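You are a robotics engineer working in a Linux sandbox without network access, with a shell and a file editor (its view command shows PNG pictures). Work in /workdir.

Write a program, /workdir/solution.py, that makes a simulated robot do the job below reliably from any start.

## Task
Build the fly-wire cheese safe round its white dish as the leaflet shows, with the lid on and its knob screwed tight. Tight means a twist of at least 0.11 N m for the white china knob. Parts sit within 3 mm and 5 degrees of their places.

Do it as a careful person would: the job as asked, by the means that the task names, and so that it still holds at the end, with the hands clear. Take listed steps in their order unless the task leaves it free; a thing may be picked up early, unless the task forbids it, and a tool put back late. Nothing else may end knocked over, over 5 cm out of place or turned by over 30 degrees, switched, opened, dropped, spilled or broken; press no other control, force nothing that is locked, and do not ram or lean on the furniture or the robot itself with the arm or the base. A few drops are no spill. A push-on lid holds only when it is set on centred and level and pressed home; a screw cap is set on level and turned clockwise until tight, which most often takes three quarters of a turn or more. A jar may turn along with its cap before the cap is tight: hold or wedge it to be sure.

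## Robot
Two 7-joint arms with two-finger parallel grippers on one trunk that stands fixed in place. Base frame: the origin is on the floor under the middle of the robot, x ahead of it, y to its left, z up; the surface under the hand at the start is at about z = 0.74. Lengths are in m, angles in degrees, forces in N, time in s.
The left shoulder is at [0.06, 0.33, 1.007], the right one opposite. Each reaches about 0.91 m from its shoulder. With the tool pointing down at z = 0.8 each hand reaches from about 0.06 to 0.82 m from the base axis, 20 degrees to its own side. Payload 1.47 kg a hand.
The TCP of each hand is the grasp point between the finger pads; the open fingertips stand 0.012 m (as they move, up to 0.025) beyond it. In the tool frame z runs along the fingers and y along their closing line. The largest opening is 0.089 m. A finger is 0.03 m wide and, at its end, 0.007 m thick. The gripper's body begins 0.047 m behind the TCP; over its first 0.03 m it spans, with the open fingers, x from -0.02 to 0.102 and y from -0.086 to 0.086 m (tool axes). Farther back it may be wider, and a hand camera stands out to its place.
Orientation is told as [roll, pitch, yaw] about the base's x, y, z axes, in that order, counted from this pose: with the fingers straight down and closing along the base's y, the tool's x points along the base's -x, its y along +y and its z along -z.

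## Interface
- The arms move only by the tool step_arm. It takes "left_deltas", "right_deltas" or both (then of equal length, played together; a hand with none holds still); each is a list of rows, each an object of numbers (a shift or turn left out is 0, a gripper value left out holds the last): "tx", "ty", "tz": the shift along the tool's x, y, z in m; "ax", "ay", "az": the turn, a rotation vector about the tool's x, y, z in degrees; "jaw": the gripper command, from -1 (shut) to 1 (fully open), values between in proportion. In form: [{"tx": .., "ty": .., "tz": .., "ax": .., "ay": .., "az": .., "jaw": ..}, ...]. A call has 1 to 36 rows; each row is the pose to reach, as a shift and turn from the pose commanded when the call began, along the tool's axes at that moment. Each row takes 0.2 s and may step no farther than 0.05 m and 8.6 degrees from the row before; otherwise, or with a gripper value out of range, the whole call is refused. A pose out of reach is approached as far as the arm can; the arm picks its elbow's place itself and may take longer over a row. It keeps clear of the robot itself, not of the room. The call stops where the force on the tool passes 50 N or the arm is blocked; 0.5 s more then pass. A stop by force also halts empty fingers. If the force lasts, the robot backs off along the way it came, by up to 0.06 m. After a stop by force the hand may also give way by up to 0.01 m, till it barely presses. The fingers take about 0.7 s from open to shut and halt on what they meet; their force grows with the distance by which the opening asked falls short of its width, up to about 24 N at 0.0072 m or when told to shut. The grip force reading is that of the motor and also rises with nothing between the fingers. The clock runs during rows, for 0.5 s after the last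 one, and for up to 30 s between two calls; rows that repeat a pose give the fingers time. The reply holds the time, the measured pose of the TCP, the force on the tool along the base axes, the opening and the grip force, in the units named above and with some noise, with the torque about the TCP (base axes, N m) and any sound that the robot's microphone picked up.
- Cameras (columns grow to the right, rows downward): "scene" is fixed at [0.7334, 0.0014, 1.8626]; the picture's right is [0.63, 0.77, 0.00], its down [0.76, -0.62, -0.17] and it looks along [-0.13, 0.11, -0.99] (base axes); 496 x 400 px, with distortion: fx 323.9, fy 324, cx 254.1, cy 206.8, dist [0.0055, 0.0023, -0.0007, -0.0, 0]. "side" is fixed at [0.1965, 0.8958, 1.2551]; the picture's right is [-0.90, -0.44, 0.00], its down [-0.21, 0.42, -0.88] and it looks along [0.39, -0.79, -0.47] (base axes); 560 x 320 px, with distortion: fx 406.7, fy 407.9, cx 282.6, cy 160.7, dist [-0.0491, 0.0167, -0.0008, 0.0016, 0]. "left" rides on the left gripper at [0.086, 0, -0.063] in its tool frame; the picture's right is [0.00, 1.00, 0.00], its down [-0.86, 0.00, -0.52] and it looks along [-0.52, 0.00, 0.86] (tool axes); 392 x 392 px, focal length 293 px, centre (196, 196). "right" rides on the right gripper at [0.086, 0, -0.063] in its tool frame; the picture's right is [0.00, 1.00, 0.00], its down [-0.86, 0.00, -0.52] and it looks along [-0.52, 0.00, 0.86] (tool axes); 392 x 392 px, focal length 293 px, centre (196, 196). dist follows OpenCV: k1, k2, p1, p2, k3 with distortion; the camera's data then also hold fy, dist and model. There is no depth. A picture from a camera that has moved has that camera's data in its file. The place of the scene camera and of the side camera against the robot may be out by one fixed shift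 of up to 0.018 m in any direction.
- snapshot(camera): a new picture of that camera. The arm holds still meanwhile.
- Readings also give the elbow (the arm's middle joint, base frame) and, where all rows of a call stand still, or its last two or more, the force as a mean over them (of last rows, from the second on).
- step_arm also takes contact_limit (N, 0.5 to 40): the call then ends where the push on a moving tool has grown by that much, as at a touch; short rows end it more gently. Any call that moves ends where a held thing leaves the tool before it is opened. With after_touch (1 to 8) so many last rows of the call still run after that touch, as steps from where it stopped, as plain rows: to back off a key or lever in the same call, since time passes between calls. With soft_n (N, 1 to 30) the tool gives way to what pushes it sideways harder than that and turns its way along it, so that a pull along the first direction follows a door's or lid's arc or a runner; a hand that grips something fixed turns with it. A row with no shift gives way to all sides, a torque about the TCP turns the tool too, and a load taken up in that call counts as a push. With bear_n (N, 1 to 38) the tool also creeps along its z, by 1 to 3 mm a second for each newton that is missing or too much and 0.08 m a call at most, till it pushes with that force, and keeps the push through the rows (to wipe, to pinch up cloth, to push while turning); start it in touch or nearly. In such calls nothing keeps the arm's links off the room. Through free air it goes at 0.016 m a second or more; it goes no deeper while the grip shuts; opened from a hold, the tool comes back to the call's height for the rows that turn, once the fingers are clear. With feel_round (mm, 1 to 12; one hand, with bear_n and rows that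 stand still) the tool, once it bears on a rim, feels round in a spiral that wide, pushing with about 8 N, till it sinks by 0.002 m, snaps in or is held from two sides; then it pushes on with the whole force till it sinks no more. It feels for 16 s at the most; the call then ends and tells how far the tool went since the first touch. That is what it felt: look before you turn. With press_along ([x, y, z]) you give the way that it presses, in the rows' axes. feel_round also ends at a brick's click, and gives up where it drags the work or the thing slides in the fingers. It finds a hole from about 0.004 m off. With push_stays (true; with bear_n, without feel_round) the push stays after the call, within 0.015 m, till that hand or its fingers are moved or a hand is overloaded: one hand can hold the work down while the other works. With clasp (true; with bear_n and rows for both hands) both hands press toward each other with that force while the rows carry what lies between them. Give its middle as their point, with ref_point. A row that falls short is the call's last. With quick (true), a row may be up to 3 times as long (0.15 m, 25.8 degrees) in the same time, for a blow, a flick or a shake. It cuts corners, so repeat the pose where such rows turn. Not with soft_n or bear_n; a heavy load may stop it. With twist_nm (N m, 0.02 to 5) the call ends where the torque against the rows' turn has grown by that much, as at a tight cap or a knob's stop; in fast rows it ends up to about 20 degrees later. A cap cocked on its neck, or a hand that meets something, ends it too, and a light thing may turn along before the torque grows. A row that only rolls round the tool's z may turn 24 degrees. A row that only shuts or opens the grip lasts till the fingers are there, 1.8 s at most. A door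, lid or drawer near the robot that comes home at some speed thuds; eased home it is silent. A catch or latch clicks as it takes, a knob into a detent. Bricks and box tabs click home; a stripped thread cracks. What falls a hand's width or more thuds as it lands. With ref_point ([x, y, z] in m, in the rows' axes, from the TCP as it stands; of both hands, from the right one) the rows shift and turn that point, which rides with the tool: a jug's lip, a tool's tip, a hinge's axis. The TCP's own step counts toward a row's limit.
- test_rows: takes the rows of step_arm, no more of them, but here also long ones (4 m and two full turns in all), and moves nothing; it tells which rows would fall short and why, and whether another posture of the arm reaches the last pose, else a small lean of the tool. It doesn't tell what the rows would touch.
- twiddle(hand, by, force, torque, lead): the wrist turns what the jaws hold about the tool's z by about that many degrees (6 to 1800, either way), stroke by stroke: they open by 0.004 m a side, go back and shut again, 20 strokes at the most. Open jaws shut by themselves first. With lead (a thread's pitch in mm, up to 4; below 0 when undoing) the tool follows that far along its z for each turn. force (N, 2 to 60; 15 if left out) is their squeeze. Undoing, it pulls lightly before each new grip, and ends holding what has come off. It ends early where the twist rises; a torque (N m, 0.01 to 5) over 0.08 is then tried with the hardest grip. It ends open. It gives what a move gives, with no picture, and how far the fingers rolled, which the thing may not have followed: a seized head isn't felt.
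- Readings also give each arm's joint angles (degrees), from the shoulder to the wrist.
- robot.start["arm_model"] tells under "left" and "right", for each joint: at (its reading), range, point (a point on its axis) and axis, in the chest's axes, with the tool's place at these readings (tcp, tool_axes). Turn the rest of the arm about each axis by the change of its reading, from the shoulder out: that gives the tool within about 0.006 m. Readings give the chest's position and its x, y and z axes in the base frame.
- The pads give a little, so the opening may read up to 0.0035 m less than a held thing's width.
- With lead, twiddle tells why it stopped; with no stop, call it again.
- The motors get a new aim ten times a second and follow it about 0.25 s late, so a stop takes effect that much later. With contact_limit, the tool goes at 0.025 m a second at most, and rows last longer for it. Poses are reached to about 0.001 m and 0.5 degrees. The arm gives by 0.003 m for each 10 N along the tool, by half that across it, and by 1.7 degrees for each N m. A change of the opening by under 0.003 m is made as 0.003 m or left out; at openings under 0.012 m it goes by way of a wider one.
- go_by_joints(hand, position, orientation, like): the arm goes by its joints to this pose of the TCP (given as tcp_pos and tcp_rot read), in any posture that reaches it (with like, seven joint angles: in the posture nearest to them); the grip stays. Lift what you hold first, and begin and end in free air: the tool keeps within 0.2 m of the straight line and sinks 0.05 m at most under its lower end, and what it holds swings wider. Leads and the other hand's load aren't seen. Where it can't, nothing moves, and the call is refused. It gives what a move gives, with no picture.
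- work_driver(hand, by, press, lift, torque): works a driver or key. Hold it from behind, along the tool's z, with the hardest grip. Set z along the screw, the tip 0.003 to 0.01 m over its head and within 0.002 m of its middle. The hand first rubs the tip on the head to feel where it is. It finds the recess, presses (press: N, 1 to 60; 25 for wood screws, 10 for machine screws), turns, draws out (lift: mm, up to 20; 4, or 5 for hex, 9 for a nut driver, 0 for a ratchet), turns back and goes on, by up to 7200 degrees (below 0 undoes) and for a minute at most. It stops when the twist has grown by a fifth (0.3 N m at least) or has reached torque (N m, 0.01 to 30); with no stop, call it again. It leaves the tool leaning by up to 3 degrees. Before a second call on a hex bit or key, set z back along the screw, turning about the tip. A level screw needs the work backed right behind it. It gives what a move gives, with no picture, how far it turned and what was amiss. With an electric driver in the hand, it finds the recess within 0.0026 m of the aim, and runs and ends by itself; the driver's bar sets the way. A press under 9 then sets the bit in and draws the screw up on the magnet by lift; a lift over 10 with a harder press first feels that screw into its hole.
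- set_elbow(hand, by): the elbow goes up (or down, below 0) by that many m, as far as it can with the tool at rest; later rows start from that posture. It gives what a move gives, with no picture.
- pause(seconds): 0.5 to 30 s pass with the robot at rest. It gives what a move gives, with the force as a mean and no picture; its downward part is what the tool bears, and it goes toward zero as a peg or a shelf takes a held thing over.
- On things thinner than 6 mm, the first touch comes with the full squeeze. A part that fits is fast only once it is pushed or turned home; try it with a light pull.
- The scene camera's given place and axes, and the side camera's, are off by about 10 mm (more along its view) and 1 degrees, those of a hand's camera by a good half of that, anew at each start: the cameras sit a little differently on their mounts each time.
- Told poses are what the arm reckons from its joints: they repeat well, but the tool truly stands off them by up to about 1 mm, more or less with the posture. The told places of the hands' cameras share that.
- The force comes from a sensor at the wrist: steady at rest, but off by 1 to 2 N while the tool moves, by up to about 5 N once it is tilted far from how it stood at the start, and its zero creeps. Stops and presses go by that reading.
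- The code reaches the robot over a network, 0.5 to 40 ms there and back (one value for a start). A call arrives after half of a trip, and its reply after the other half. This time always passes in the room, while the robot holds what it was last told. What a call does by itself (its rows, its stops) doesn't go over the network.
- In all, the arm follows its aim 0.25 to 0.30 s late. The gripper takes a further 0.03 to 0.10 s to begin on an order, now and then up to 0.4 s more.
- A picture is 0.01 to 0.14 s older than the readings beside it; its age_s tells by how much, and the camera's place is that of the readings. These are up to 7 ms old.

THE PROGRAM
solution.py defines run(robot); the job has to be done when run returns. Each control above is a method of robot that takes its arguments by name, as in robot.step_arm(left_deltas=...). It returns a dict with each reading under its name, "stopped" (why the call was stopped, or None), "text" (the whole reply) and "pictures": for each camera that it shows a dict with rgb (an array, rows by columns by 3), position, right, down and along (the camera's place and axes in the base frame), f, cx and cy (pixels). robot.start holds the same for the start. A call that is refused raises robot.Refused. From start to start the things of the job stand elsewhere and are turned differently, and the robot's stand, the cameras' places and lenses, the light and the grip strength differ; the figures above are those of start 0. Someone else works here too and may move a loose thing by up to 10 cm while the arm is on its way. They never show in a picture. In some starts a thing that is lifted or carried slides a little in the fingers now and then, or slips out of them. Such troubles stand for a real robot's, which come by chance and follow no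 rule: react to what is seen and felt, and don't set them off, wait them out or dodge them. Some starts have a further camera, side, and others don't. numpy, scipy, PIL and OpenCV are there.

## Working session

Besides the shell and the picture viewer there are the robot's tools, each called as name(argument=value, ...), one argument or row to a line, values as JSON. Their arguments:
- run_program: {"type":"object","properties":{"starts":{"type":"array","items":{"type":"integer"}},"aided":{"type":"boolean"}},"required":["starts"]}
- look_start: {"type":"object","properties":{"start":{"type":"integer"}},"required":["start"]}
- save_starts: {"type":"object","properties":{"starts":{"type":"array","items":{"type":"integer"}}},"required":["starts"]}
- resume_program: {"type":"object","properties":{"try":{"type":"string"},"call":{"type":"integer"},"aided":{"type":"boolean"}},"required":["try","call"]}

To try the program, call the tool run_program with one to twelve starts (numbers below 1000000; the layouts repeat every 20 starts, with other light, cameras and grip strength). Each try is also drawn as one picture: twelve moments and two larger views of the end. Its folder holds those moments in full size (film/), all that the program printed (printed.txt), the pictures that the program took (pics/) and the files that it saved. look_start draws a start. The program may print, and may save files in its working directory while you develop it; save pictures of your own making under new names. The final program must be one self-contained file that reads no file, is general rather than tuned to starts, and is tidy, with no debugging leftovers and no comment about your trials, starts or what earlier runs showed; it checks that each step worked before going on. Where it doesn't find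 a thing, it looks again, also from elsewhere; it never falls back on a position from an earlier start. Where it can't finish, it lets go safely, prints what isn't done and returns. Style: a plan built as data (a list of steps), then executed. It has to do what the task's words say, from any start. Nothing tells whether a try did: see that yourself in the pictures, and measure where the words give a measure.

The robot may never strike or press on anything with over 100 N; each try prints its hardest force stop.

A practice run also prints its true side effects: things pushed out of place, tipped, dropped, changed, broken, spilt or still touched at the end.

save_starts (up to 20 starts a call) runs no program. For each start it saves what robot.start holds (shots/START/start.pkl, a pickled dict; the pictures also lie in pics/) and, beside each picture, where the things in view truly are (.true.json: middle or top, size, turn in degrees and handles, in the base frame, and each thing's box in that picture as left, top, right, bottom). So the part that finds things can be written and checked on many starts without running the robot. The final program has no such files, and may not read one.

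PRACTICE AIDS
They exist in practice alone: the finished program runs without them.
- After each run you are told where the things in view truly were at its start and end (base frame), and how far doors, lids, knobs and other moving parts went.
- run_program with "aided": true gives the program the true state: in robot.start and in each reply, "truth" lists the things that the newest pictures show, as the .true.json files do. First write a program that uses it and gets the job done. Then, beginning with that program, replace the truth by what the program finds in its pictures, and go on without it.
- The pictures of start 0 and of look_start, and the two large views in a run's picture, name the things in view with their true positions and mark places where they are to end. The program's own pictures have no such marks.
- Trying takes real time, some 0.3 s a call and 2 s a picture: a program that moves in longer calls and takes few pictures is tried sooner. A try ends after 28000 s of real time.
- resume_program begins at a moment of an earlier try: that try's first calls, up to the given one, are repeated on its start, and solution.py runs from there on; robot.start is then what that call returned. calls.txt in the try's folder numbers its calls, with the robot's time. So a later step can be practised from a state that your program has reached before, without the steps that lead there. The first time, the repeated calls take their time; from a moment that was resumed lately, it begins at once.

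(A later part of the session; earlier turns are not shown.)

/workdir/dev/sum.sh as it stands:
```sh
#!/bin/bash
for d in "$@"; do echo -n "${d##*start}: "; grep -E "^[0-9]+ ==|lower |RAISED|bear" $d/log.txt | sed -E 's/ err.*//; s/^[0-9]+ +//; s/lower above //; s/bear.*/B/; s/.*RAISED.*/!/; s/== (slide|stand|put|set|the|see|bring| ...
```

```bash
cd /workdir && dev/sum.sh runs/024_start*; for s in 87 75; do echo "--- $s"; grep -B3 -A1 -E "left the tool|RAISED|stop . stopped \(" runs/024_start$s/log.txt | cut -c1-190; done; for s in 70 72; do echo "--- $s"; grep -m1 -B7 -E "RAISED" runs/024_start$s/log.txt | cut -c1-150; done
```

```text
68: |pa |di -0.4 |po -0.2 |po 14.8 B |po -0.7 |po 0.1 |pa 0.2 |pa 0.5 |pa 0.5 |pa 0.6 |to 1.2 |li 0.6 |kn 1.3 0.3 |kn  
70: |pa |di ! |di -0.1 |po -0.3 |po 14.3 B |po 15.4 B -0.3 |po -0.2 |pa -1.0 |pa 0.4 |pa 1.1 |pa 1.0 |to 1.0 |li -0.2 |kn -0.5 -0.5 |kn  
72: |pa 1.7 ! ! |ba |di -0.1 |po 0.2 |po -0.5 |po -0.1 |po 14.4 B |pa 0.4 |pa 0.4 |pa 0.5 |pa 0.3 |to 1.5 |li 0.7 |kn 0.9 |kn  
73: |pa |di 0.2 |po 0.4 |po 0.0 |po 0.6 |po -0.2 |pa -0.2 |pa 0.3 |pa 0.3 |pa 0.6 |to 0.4 |li -0.3 |kn -0.1 |kn  
74: |pa |di -0.0 |po 0.5 |po -0.3 |po 0.9 |po 0.1 |pa 2.8 |pa 1.1 |pa 0.3 |pa 0.5 |to 0.7 |li -0.7 |kn -0.1 |kn  
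75: |pa |di -0.1 |po 0.1 |po -0.2 |po 0.1 |po 14.6 B |pa 2.5 |pa 0.4 |pa 0.2 |pa 0.9 |to 0.8 |li |li -0.4 |kn ! |kn -0.5 |kn  
86: |pa |di 0.6 |po 1.0 |po -0.5 |po 0.6 |po 0.0 |pa 0.8 |pa 0.5 |pa -0.2 |pa 0.2 |to 1.6 |li 1.0 |kn 0.7 |kn  
87: |pa |di 0.5 |po -0.3 |po 1.3 |po 0.8 |po 0.4 |pa 1.0 |pa 0.3 |pa 0.3 |pa 0.2 |to |to ! |to 0.8 |li -0.2 |kn 0.0 |kn  
91: |pa |di -1.0 |po 15.4 stop l stopped in row 8 (left hand): it sank and B B |po -0.8 |po -0.6 |po -0.8 |pa 2.7 |pa 0.2 |pa -0.5 |pa ! |pa ! |pa ! |pa ! 
96: |pa |di 0.1 |po -0.1 |po -0.2 |po 0.1 |po -0.3 |pa 1.9 |pa 0.2 |pa 0.7 |pa 0.4 |to 1.3 |li -0.2 |kn 0.2 |kn  
--- 87
405 == set the top frame on the pegs
413    p50 frame 0.96/171 [-0.1  0.6  0.1]
418   take frame right tilt 0 w=24.8 at [ 532.9 -421.4] q=[-12.  32.   0. 108.  -0.  40. -84.]
419    stop r stopped in row 6 (right hand): the held thing left the tool; the comma [ 602.  -443.3  801.6] F [ 0.1 -0.4 -0.5]
453    p54 base 0.92/2435 [ 0.4  0.  -0.1]
--
462    p57 frame 0.03/170 [0.2 0.1 0.4]
462    p57 frame 0.10/188 [10.6 -1.4  0.7]
462    p57 frame 0.18/150 [-14.2  -0.5   1. ]
462   take RAISED Trouble('the frame is not where it was')
495    p61 base 0.91/2436 [ 0.1 -0.1 -0. ]
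--- 75
481    p54 lid 0.79/148 [-1.9 -0.8  0.1]
481    p54 lid 0.80/148 [-1.9 -0.8  0.1]
486   take lid right tilt 0 w=24.0 at [ 737.7 -210.3] q=[10. 57.  1. 62. -0. 61. 16.]
487    stop r stopped in row 5 (right hand): the held thing left the tool; the comma [ 737.4 -210.2  806.1] F [-0.3  0.3  0. ]
521    p55 base 0.92/1253 [-0.3 -0.7  0. ]
--
558    p65 knob 0.91/57 [-0.2  0.2 -0. ]
558    p65 knob 0.91/57 [-0.2  0.2 -0. ]
563   take knob right tilt 0 w=31.6 at [ 602.5 -383.3] q=[ -6.  30.   0. 110.   0.  40.  -6.]
567    stop r stopped (right hand): the held thing left the tool; the commanded pose [649.  -74.8 986.5] F [-3.3  7.6  4.6] heard: thud
567   insert RAISED Trouble('the right arm was stopped on its way')
603    p66 base 0.94/1035 [-0.4 -1.4 -0.2]
--- 70
64    p8 panel_rack 0.64/391 [ 1.9  1.4 -1.1] 0.9 0.4 0.7 0.9
64   shove panel_rack miss [ 2.8  1.6  0.   0.   0.  -1.5]
64 == set the base within reach
64 == put the dish into the recess
74    p9 dish 0.84/64 [ 0.8 -0.3  0. ]
74    p9 dish 0.84/64 [ 0.8 -0.3  0. ]
74    p9 dish 0.83/64 [ 0.8 -0.3  0. ]
81   take RAISED Trouble('the dish was not gripped')
--- 72
66    p8 frame@hand 0.50/92 [ 0.7 -0.7 -8.3  0.4  2.3  1.3]
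66    p8 frame@hand 0.16/117 [-2.8  0.1 -1.7  0.4  0.5  0. ]
70    stop r stopped in row 10 (right hand): the force on the tool changed by as mu [ 569.2 -318.8  767.5] F [0.  0.1 0.1]
70   lower above 1.7 err [ 0.7  0.3  1.7 -0.1  0.1 -0.2] F [0.  0.1 0.1]
79    p9 base 0.05/138 [-0.  -1.1 -0.2]
79    p9 base 0.07/145 [-2.9  1.7 -0. ]
79    p9 base 0.26/171 [-18.4  13.4   0.4]
79   take RAISED Trouble('the base is not where it was')
```

```bash
cd /workdir; ls; wc -l src/*.py; cat dev/build.sh; ls runs | tail -15
```

```text
__pycache__
dev
ov.py
pics
runs
shots
solution.py
src
src_ctx3
src_ctx4
src_ctx5
src_ctx7
start0
   71 src/00_head.py
  199 src/10_shapes.py
  169 src/20_vision.py
   97 src/30_search.py
  120 src/40_geometry.py
   77 src/50_arm.py
   52 src/55_parts.py
  165 src/60_scene.py
  166 src/70_planning.py
  309 src/80_skills.py
  178 src/90_plan.py
 1603 total
#!/bin/bash
# usage: build.sh [experiment file]
cd /workdir; python3 - "$@" <<'PY'
import glob,sys,re
parts=[open(f).read().strip('\n') for f in sorted(glob.glob('src/*.py'))]+[open(f).read().strip('\n') for f in sys.argv[1:]]
open('solution.py','w').write('\n\n\n'.join(parts)+'\n')
PY
python3 -m py_compile solution.py && wc -l solution.py
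021_start71
021_start76
021_start80
022_start67
023_start71
024_start68
024_start70
024_start72
024_start73
024_start74
024_start75
024_start86
024_start87
024_start91
024_start96
```

```bash
cd /workdir; cat src/00_head.py src/10_shapes.py src/20_vision.py
```

```text
"""Builds the fly-wire cheese safe: dish, four posts, four panels, top frame, lid and knob.

Things are found by their colours and then measured by fitting their edges to the pictures of the
hand cameras. Grips and ways are chosen for reach and clearance. Lengths are in m, angles in degrees.
"""
from itertools import product

import cv2
import numpy as np
from scipy.spatial.transform import Rotation

TABLE = 0.74
UP = np.array([0.0, 0.0, 1.0])


class Trouble(Exception):
    """A step has not worked."""


# ---------------------------------------------------------------------------------------- poses

def pose(x=0.0, y=0.0, z=0.0, yaw=0.0, pitch=0.0, roll=0.0):
    """The 4 x 4 matrix of a shift and of turns about x, y and z."""
    (cy, cp, cr), (sy, sp, sr) = (f(np.radians([yaw, pitch, roll])) for f in (np.cos, np.sin))
    return np.array([[cy * cp, cy * sp * sr - sy * cr, cy * sp * cr + sy * sr, x],
                     [sy * cp, sy * sp * sr + cy * cr, sy * sp * cr - cy * sr, y],
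                     [-sp, cp * sr, cp * cr, z],
                     [0.0, 0.0, 0.0, 1.0]])


def inverse(m):
    out = np.eye(4)
    out[:3, :3] = m[:3, :3].T
    out[:3, 3] = -m[:3, :3].T @ m[:3, 3]
    return out


def carry(m, points):
    return np.asarray(points) @ m[:3, :3].T + m[:3, 3]


def shifted(m, by):
    out = m.copy()
    out[:3, 3] += by
    return out


def unit(v):
    return v / np.maximum(np.linalg.norm(v, axis=-1, keepdims=True), 1e-12)


def yaw_of(m):
    return np.degrees(np.arctan2(m[1, 0], m[0, 0]))


def pitch_of(m):
    return np.degrees(np.arctan2(m[0, 2], m[2, 2]))


def lean_of(m):
    return np.degrees(np.arccos(np.clip(m[2, 2], -1, 1)))


def apart(a, b):
    """The distance and the angle between two poses."""
    cosine = (np.trace(a[:3, :3].T @ b[:3, :3]) - 1) / 2
    return np.linalg.norm(a[:3, 3] - b[:3, 3]), np.degrees(np.arccos(np.clip(cosine, -1, 1)))


def spread(low, high, step):
    return np.linspace(low, high, max(2, int(np.ceil(abs(high - low) / step)) + 1))


# --------------------------------------------------------------------------------------- shapes

def rectangle(hx, hy, x=0.0, y=0.0):
    return [(x + hx, y + hy), (x - hx, y + hy), (x - hx, y - hy), (x + hx, y - hy)]


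def circle(radius, sides, x=0.0, y=0.0):
    radius /= np.cos(np.pi / sides)
    return [(x + radius * np.cos(a), y + radius * np.sin(a)) for a in np.arange(sides) * 2 * np.pi / sides]


class Shape:
    """What a camera sees of a thing (edges and round flanks) and the blocks that it fills."""

    def __init__(self, colour, spacing=0.004, rounding=0.0004, hollow=False, smooth=False):
        self.colour, self.spacing, self.rounding, self.hollow, self.smooth = colour, spacing, rounding, hollow, smooth
        self.edges = np.zeros((0, 4, 3))
        self.flanks = np.zeros((0, 4))
        self.blocks = np.zeros((0, 2, 3))

    def edge(self, a, b, face, other):
        """An edge between two faces, each given as its normal times its width."""
        a, b = np.array(a, float), np.array(b, float)
        length = np.linalg.norm(b - a)
        count = max(1, int(round((length - 0.002) / self.spacing)))
        rows = [[a + (b - a) * (0.5 + ((i + 0.5) / count - 0.5) * (1 - 0.002 / length)), unit(b - a), face, other]
                for i in range(count)]
        self.edges = np.concatenate([self.edges, rows])
        return self

    def mark(self, a, b, face):
        """A line that shows wherever one face does."""
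        return self.edge(a, b, face, face)

    def prism(self, outline, low, high, parts="top", brim=0.02):
        """Edges of an upright prism; a clockwise outline makes a hole."""
        corners = np.c_[outline, np.zeros(len(outline))]
        sides = np.roll(corners, -1, 0) - corners
        normals = unit(np.cross(sides, UP))
        for i, (corner, side, normal) in enumerate(zip(corners, sides, normals)):
            if "top" in parts:
                self.edge(corner + high * UP, corner + side + high * UP, brim * UP, normal * (high - low))
            if "foot" in parts:
                self.edge(corner + low * UP, corner + side + low * UP, -brim * UP, normal * (high - low))
            if "sides" in parts and np.cross(sides[i - 1], side)[2] > 0:
                self.edge(corner + low * UP, corner + high * UP, normal * np.linalg.norm(side),
                          normals[i - 1] * np.linalg.norm(sides[i - 1]))
        return self

    def flank(self, profile):
        """A surface of revolution from (radius, height) points, foot first."""
        rows = []
        for (r0, z0), (r1, z1) in zip(profile, profile[1:]):
            count = max(1, int(np.hypot(r1 - r0, z1 - z0) / 0.0015))
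            rows += [[r0 + (r1 - r0) * t, z0 + (z1 - z0) * t, *unit(np.array([z1 - z0, r0 - r1]))]
                     for t in (np.arange(count) + 0.5) / count]
        self.flanks = np.concatenate([self.flanks, rows])
        return self

    def block(self, hx, hy, low, high, x=0.0, y=0.0):
        self.blocks = np.concatenate([self.blocks, [[[x, y, (low + high) / 2], [hx, hy, (high - low) / 2]]]])
        return self

    def disc(self, radius, low, high):
        for angle in np.radians([20, 45, 70]):
            self.block(radius * np.cos(angle), radius * np.sin(angle), low, high)
        return self

    def corners(self, place):
        """The corners of each block."""
        return carry(place, self.blocks[:, :1] + self.blocks[:, 1:] * np.array(list(product((-1, 1), repeat=3))))

    def skeleton(self):
        """Points along the edges of the blocks."""
        grids = [np.array(list(product(*[spread(-h, h, 0.012) for h in half]))) for _, half in self.blocks]
        return np.concatenate([middle + grid[np.isclose(np.abs(grid), half).sum(1) >= 2]
                               for (middle, half), grid in zip(self.blocks, grids)])

    def outline(self, eye, focal):
        """Points and directions of the lines that show to an eye given in the shape's frame."""
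        point, along, face, other = self.edges.transpose(1, 0, 2)
        view = unit(eye - point)
        slant = np.linalg.norm(np.cross(along, view), axis=1)
        scale = focal / np.linalg.norm(eye - point, axis=1) / np.maximum(slant, 0.05)
        widths = np.array([(face * view).sum(1), (other * view).sum(1)]) * scale
        shown = (widths > 2.5).any(0) & ~((widths > 0.5) & (widths < 2.5)).any(0) & (slant > 0.15)
        if self.smooth:
            shown = (widths.prod(0) < 0) & (slant > 0.15)
        corner = (unit(face) + unit(other)) / (1 + (unit(face) * unit(other)).sum(1, keepdims=True))
        across = unit(np.cross(along, view))
        across *= np.sign((across * corner).sum(1, keepdims=True))
        bulge = np.where((widths > 0).all(0)[:, None], unit(corner), across)
        points, ways = [(point + self.rounding * (bulge - corner))[shown]], [along[shown]]
        radius, height, out, up = self.flanks.T
        cosine = (radius - up * (eye[2] - height) / np.maximum(out, 1e-6)) / max(np.hypot(*eye[:2]), 1e-6)
        for sign in (-1, 1):
            angle = np.arctan2(eye[1], eye[0]) + sign * np.arccos(np.clip(cosine, -1, 1))
            point = np.c_[radius * np.cos(angle), radius * np.sin(angle), height]
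            normal = np.c_[out * np.cos(angle), out * np.sin(angle), up]
            points.append(point[np.abs(cosine) < 1])
            ways.append(unit(np.cross(normal, eye - point))[np.abs(cosine) < 1])
        return np.concatenate(points), np.concatenate(ways)


BASE_TOP, RECESS_DEPTH, RECESS_RADIUS, PITCH = 0.022, 0.006, 0.0305, 0.072
POST_LENGTH, TENON, PEG = 0.105, 0.016, 0.01
PANEL_HALF, PANEL_HEIGHT, BEVEL = 0.0665, 0.1045, 0.00135
FRAME_TOP, PLUG, PLATE_TOP, BOSS_TOP, STUD_TOP = 0.014, 0.007, 0.015, 0.027, 0.039
DISH_RADIUS, DISH_TOP = 0.0472, 0.0282
CORNERS = [(-PITCH, -PITCH), (PITCH, -PITCH), (PITCH, PITCH), (-PITCH, PITCH)]
RACK_ENTRY = 0.016
SLOTS = {"post": [pose(x, 0, 0.022) for x in (-0.081, -0.027, 0.027, 0.081)],
         "panel": [pose(0, y, 0.006) for y in (-0.069, -0.023, 0.023, 0.069)]}


def make_shapes():
    base = Shape("oak").prism(rectangle(0.09, 0.09), 0, BASE_TOP).block(0.09, 0.09, 0, BASE_TOP)
    base.prism(circle(RECESS_RADIUS, 32)[::-1], BASE_TOP - RECESS_DEPTH, BASE_TOP)
    frame = Shape("oak").prism(rectangle(0.085, 0.085), 0, FRAME_TOP).prism(rectangle(0.06, 0.06)[::-1], 0, FRAME_TOP)
    for x, y in CORNERS:
        base.spacing = 0.002
        base.prism(rectangle(0.0062, 0.0062, x, y)[::-1], 0, BASE_TOP)
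        frame.prism(circle(0.0038, 8, x, y)[::-1], 0, FRAME_TOP)
    for side in (-0.0725, 0.0725):
        frame.block(0.085, 0.0125, 0, FRAME_TOP, y=side).block(0.0125, 0.085, 0, FRAME_TOP, x=side)

    half, groove, floor = 0.01, 0.0036, 0.005
    section = [(-half, -half), (half, -half), (half, -groove), (floor, -groove), (floor, groove), (half, groove),
               (half, half), (groove, half), (groove, floor), (-groove, floor), (-groove, half), (-half, half)]
    post = Shape("oak", 0.0015, 0.0002).prism(section, 0, POST_LENGTH, "top foot")
    post.prism(rectangle(0.0058, 0.0058), -TENON, 0, "foot")
    post.spacing = 0.006
    post.prism(section, 0, POST_LENGTH, "sides").block(half, half, 0, POST_LENGTH)
    post.flank([(0.0035, POST_LENGTH + 0.001), (0.0035, POST_LENGTH + 0.007), (0.002, POST_LENGTH + PEG)])
    post.block(0.003, 0.003, POST_LENGTH, POST_LENGTH + PEG).block(0.0058, 0.0058, -TENON, 0)

    thick = 0.003
    panel = Shape("green", 0.004, 0.0008).block(PANEL_HALF, thick, 0, PANEL_HEIGHT)
    for y in (-thick, thick):
        for z, up in ((0, -1), (PANEL_HEIGHT, 1)):
            panel.edge((-PANEL_HALF, y, z), (PANEL_HALF, y, z), 2 * thick * up * UP, (0, 30 * y, 0))
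    panel.prism(rectangle(PANEL_HALF, thick), 0, PANEL_HEIGHT, "sides")
    for sign in (-1, 1):
        panel.spacing = 0.0005
        for x in (PANEL_HALF - BEVEL, 0.05475, 0.0534):
            panel.mark((sign * x, -thick, PANEL_HEIGHT), (sign * x, thick, PANEL_HEIGHT), (-sign * 0.025, 0, 0.1))
        x, z = sign * PANEL_HALF, PANEL_HEIGHT - BEVEL
        panel.spacing = 0.00015
        panel.mark((x, -thick, z), (x, thick, z), (sign * 0.1, 0, -0.25))
        panel.mark((x, -thick, BEVEL), (x, thick, BEVEL), (sign * 0.1, 0, 0))

    lid = Shape("green", 0.004, 0.0015, smooth=True).prism(rectangle(0.075, 0.075), PLUG, PLATE_TOP, "top foot")
    lid.flank([(0.012, PLATE_TOP + 0.001), (0.012, BOSS_TOP - 0.001)])
    lid.flank([(0.003, BOSS_TOP + 0.001), (0.003, STUD_TOP - 0.002)])
    lid.block(0.075, 0.075, PLUG, PLATE_TOP).block(0.059, 0.059, 0, PLUG)
    lid.block(0.009, 0.009, PLATE_TOP, BOSS_TOP).block(0.002, 0.002, BOSS_TOP, STUD_TOP)

    dish = Shape("white", rounding=0, hollow=True).prism(circle(DISH_RADIUS, 48), 0.008, DISH_TOP)
    dish.prism(circle(0.0253, 24), -0.02, 0.0064)
    dish.block(0.021, 0.021, 0, 0.008).disc(DISH_RADIUS - 0.001, 0.008, DISH_TOP)

    knob = Shape("white", 0.002, 0.0005).prism(circle(0.0109, 32), 0, 0.0145, "foot")
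    knob.prism(circle(0.016, 40), 0.0157, 0.0214, "foot").flank([(0.0109, 0.001), (0.0109, 0.012)])
    dome = [(0.0163 * np.cos(a) ** 0.68, 0.0214 + 0.008 * np.sin(a) ** 0.92) for a in np.linspace(0, 1.5, 40)]
    knob.flank([(0.016, 0.0167)] + dome).block(0.008, 0.008, 0, 0.0145).disc(0.0155, 0.0145, 0.025)

    post_rack = Shape("brown", 0.005).prism(rectangle(0.1, 0.03), 0, 0.022).block(0.1, 0.03, 0, 0.022)
    panel_rack = Shape("brown", 0.005).prism(rectangle(0.08, 0.085), 0, 0.02).block(0.08, 0.085, 0, 0.02)
    leaflet = Shape("paper")
    for height in np.arange(0.01, 0.27, 0.02):
        leaflet.block(0.0075, 0.21, height - 0.01, height + 0.01, x=0.7 * height)
    return dict(base=base, frame=frame, post=post, panel=panel, lid=lid, dish=dish, knob=knob,
                post_rack=post_rack, panel_rack=panel_rack, leaflet=leaflet)


SHAPES = make_shapes()
WIDEST = 0.0887


def fingertip(opening):
    """How far the fingertips stand beyond the TCP."""
    return np.interp(opening, [0, 0.012, 0.025, 0.04, 0.06, 0.075, WIDEST],
                     [0.0245, 0.0253, 0.0253, 0.0242, 0.0213, 0.0174, 0.0123])


def finger_shape(opening):
    """The two fingers, in the tool's frame."""
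    shape, tip, half = Shape("black", 0.0015, 0), fingertip(opening), opening / 2
    for sign in (-1, 1):
        inner, outer, inward = sign * half, sign * (half + 0.0069), (0, -sign * 0.03, 0)
        shape.edge((-0.014, inner, tip - 0.036), (-0.014, inner, tip - 0.005), inward, (-0.03, 0, 0))
        shape.edge((-0.01, inner, tip - 0.002), (0.01, inner, tip - 0.002), inward, 0.03 * UP)
        shape.edge((0.0165, outer, tip - 0.016), (0.0165, outer, tip - 0.004), (0.03, 0, 0), (0, sign * 0.03, 0))
        shape.block(0.0168, 0.0042, tip - 0.046, tip + 0.002, y=sign * (half + 0.0034))
        shape.block(0.012, 0.004, tip - 0.05, tip - 0.004, y=sign * (half + 0.01))
        shape.block(0.02, 0.014, tip - 0.065, tip - 0.042, y=sign * (half + 0.016))
    return shape


# ------------------------------------------------------------------------------------- pictures

class Picture:
    """A picture from the camera of an arm, with the things that the arm carried in it."""

    def __init__(self, data, arm, load=()):
        self.rgb, self.arm, self.tool = np.asarray(data["rgb"]), arm, arm.place
        self.focal, self.centre = data["f"], np.array([data["cx"], data["cy"]]) - 0.5
        self.fingers, self.load = finger_shape(arm.opening), {thing: thing.place for thing in load}
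        colours = cv2.cvtColor(self.rgb.astype(np.float32), cv2.COLOR_RGB2YCrCb) * np.float32([1, 2, 2])
        self.colours = cv2.GaussianBlur(colours, (0, 0), 0.7)
        steps = np.linalg.norm(self.colours[1:] - self.colours[:-1], axis=2)
        self.grain = max(1.0, float(np.median(steps)))

    @property
    def camera(self):
        return self.tool @ self.arm.mount

    def hand(self, without=()):
        """The fingers and their load, as (shape, pose) pairs."""
        return [(self.fingers, self.tool)] + [(t.shape, place) for t, place in self.load.items() if t not in without]

    def pixels(self, seen):
        """Where points given in the camera's frame show."""
        return seen[..., :2] / np.maximum(seen[..., 2:], 1e-3) * self.focal + self.centre

    def project(self, points):
        return self.pixels(carry(inverse(self.camera), points))

    def inside(self, pixels, border=2):
        return ((pixels > border) & (pixels < np.array(self.rgb.shape[1::-1]) - 1 - border)).all(-1)

    def edges(self, pixels, normals, reach):
        """Across lines, at half pixels out to `reach`: where the colour's steps lie, and how steep they are."""
        offsets = np.arange(-reach - 1, reach + 1.25, 0.5)
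        line = pixels[:, None] + normals[:, None] * offsets[:, None]
        along = (normals[:, ::-1] * (-1, 1))[:, None]
        runs = sum(sample(self.colours, line + k * along, cv2.INTER_CUBIC) for k in (-1.2, 0, 1.2)) / 3
        steep = np.linalg.norm(runs[:, 2:] - runs[:, :-2], axis=2) / self.grain
        left, middle, right = steep[:, :-2], steep[:, 1:-1], steep[:, 2:]
        exact = np.clip(0.25 * (left - right) / np.minimum(left - 2 * middle + right, -1e-6), -0.5, 0.5)
        return offsets[2:-2] + exact, middle * (middle >= right) * (middle > left)


def clearness(steep):
    return np.clip((steep - 1.3) / 2, 0, 1)


def sample(image, pixels, way=cv2.INTER_LINEAR):
    pixels = np.clip(pixels, -1e4, 1e4).astype(np.float32)
    return cv2.remap(image, pixels[..., 0], pixels[..., 1], way, borderMode=cv2.BORDER_REPLICATE)


def hidden(points, eye, things):
    """Which points lie behind the blocks of (shape, pose) pairs."""
    covered = np.zeros(len(points), bool)
    for shape, place in things:
        back = inverse(place)
        start = carry(back, points)
        way = carry(back, eye) - start
        way = np.where(np.abs(way) < 1e-9, 1e-9, way)[:, None]
        middle, half = shape.blocks[:, 0] - start[:, None], shape.blocks[:, 1] - 0.0006
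        a, b = (middle - half) / way, (middle + half) / way
        enter, leave = np.minimum(a, b).max(2), np.maximum(a, b).min(2)
        covered |= ((leave > np.maximum(enter, 0)) & (enter < 1)).any(1)
    return covered


class Fit:
    """Fits shapes to the edges in pictures.

    `layout(x)` gives a (picture, camera, shape, pose) row for each sight, and `doubt` tells how far
    each entry of x may be from zero. `cover` tells, for each picture, what else may hide something.
    """

    def __init__(self, layout, doubt, cover, search=True):
        self.layout, self.doubt, self.cover = layout, np.array(doubt, float), cover
        self.x = np.zeros(len(self.doubt))
        self.support, self.count, self.shares = 0.0, 0, []
        self.error = self.doubt.copy()
        for width in (1.0, 0.35) if search else ():
            self.scan(width)
        for reach in (3.0, 2.0, 1.5, 1.5):
            self.refine(reach)

    @property
    def merit(self):
        """By how many points the lines on edges outweigh those that are not."""
        return (self.support - 0.6) * self.count

    @property
    def nearness(self):
        """The share of the lines that have an edge within about a millimetre."""
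        near = []
        for (picture, pixels, normals, _), (_, camera, _, place) in zip(self.lines(), self.layout(self.x)):
            if len(pixels):
                offsets, steep = picture.edges(pixels, normals, 4)
                leeway = 0.8 + 0.001 * picture.focal / apart(camera, place)[0]
                near.extend((clearness(steep) * (np.abs(offsets) < leeway)).max(1))
        return np.mean(near)

    def lines(self):
        """The lines in view: picture, pixels, normals and how far each entry of x moves them."""
        rows = self.layout(self.x)
        steps = [self.layout(self.x + step) for step in np.diag(self.doubt * 1e-3)]
        for i, (picture, camera, shape, place) in enumerate(rows):
            points, ways = shape.outline(carry(inverse(place), camera[:3, 3]), picture.focal)
            things = [(s, p) for other, _, s, p in rows if other is picture] + self.cover[picture]
            if shape is not picture.fingers:
                shown = ~hidden(carry(place, points), camera[:3, 3], [t for t in things if not (shape.hollow and t[0] is shape)])
                points, ways = points[shown], ways[shown]
            seen = inverse(camera) @ place
            shown = picture.inside(picture.pixels(carry(seen, points)), 3)
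            points, ways = points[shown], ways[shown]
            pixels = picture.pixels(carry(seen, points))
            normals = unit(picture.pixels(carry(seen, points + 1e-4 * ways)) - pixels)[:, ::-1] * (-1, 1)
            moved = [picture.pixels(carry(inverse(step[i][1]) @ step[i][3], points)) for step in steps]
            yield picture, pixels, normals, np.array([((m - pixels) * normals).sum(1) for m in moved]).T * 1e3

    def scan(self, width):
        """Tries many values of x at once and keeps the one that lays most lines on edges."""
        lines = [line for line in self.lines() if len(line[1])]
        if not lines:
            return
        slopes = np.concatenate([line[3] for line in lines]).astype(np.float32)
        reach = int(np.clip(2.5 * width * np.percentile(np.linalg.norm(slopes, axis=1), 90), 3, 60))
        steep = np.concatenate([picture.edges(pixels, normals, reach)[1] for picture, pixels, normals, _ in lines])
        pick = np.arange(0, len(steep), 1 + len(steep) // 400)
        marks = np.pad(clearness(steep[pick]) * (0.7 + 0.3 * steep[pick] / (steep[pick] + 6)), ((0, 0), (8, 8)))
        index = np.arange(marks.shape[1])
        random, now = np.random.default_rng(0), self.x / self.doubt
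        best = np.zeros((1, len(now)))
        for size, blur in ((1.0, 0.06), (0.4, 0.035), (0.15, 0.02), (0.05, 0.01), (0.02, 0.005)):
            tries = random.normal(size=(4000, len(now))) * size * width + best[random.integers(len(best), size=4000)]
            tries = np.concatenate([best, tries]).astype(np.float32)
            bell = np.exp(-0.5 * ((index - index[:, None]) / max(1.2, 2 * blur * reach)) ** 2)
            near = np.minimum(marks @ bell, 1).astype(np.float32)
            at = np.clip(np.rint(2 * (tries @ slopes[pick].T + reach) + 8), 0, len(index) - 1).astype(int)
            score = near[np.arange(len(pick)), at].mean(1) - 0.003 * ((tries + now) ** 2).sum(1)
            best = tries[np.argsort(-score)[:40]]
        self.x = self.x + best[0] * self.doubt

    def refine(self, reach):
        """Moves the lines onto the nearest edges, by robust least squares."""
        slopes, misses, found, owner = [], [], [], []
        for i, (picture, pixels, normals, slope) in enumerate(self.lines()):
            if len(pixels):
                offsets, steep = picture.edges(pixels, normals, reach)
                at = np.arange(len(pixels)), (np.sqrt(steep) * np.exp(-(offsets / (reach + 0.5)) ** 2)).argmax(1)
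                misses.append(offsets[at])
                found.append(clearness(steep[at]))
                slopes.append(slope)
                owner.append(np.full(len(pixels), i))
        if not slopes:
            return
        slopes, misses, found, owner = map(np.concatenate, (slopes, misses, found, owner))
        now, step = self.x / self.doubt, np.zeros(len(self.x))
        for _ in range(6):
            weights = 2 * found / (1 + ((misses - slopes @ step) / (0.25 * reach)) ** 2)
            normal = slopes.T @ (weights[:, None] * slopes) + np.eye(len(step))
            step = np.linalg.solve(normal, slopes.T @ (weights * misses) - now)
        self.x = self.x + step * self.doubt
        self.error = np.sqrt(np.diag(np.linalg.inv(normal))) * self.doubt
        good = found * (np.abs(misses - slopes @ step) < 0.8)
        self.support, self.count = good.mean(), len(good)
        self.shares = [(good[owner == i].sum() / max(1, (owner == i).sum()), (owner == i).sum())
                       for i in range(len(self.layout(self.x)))]
```

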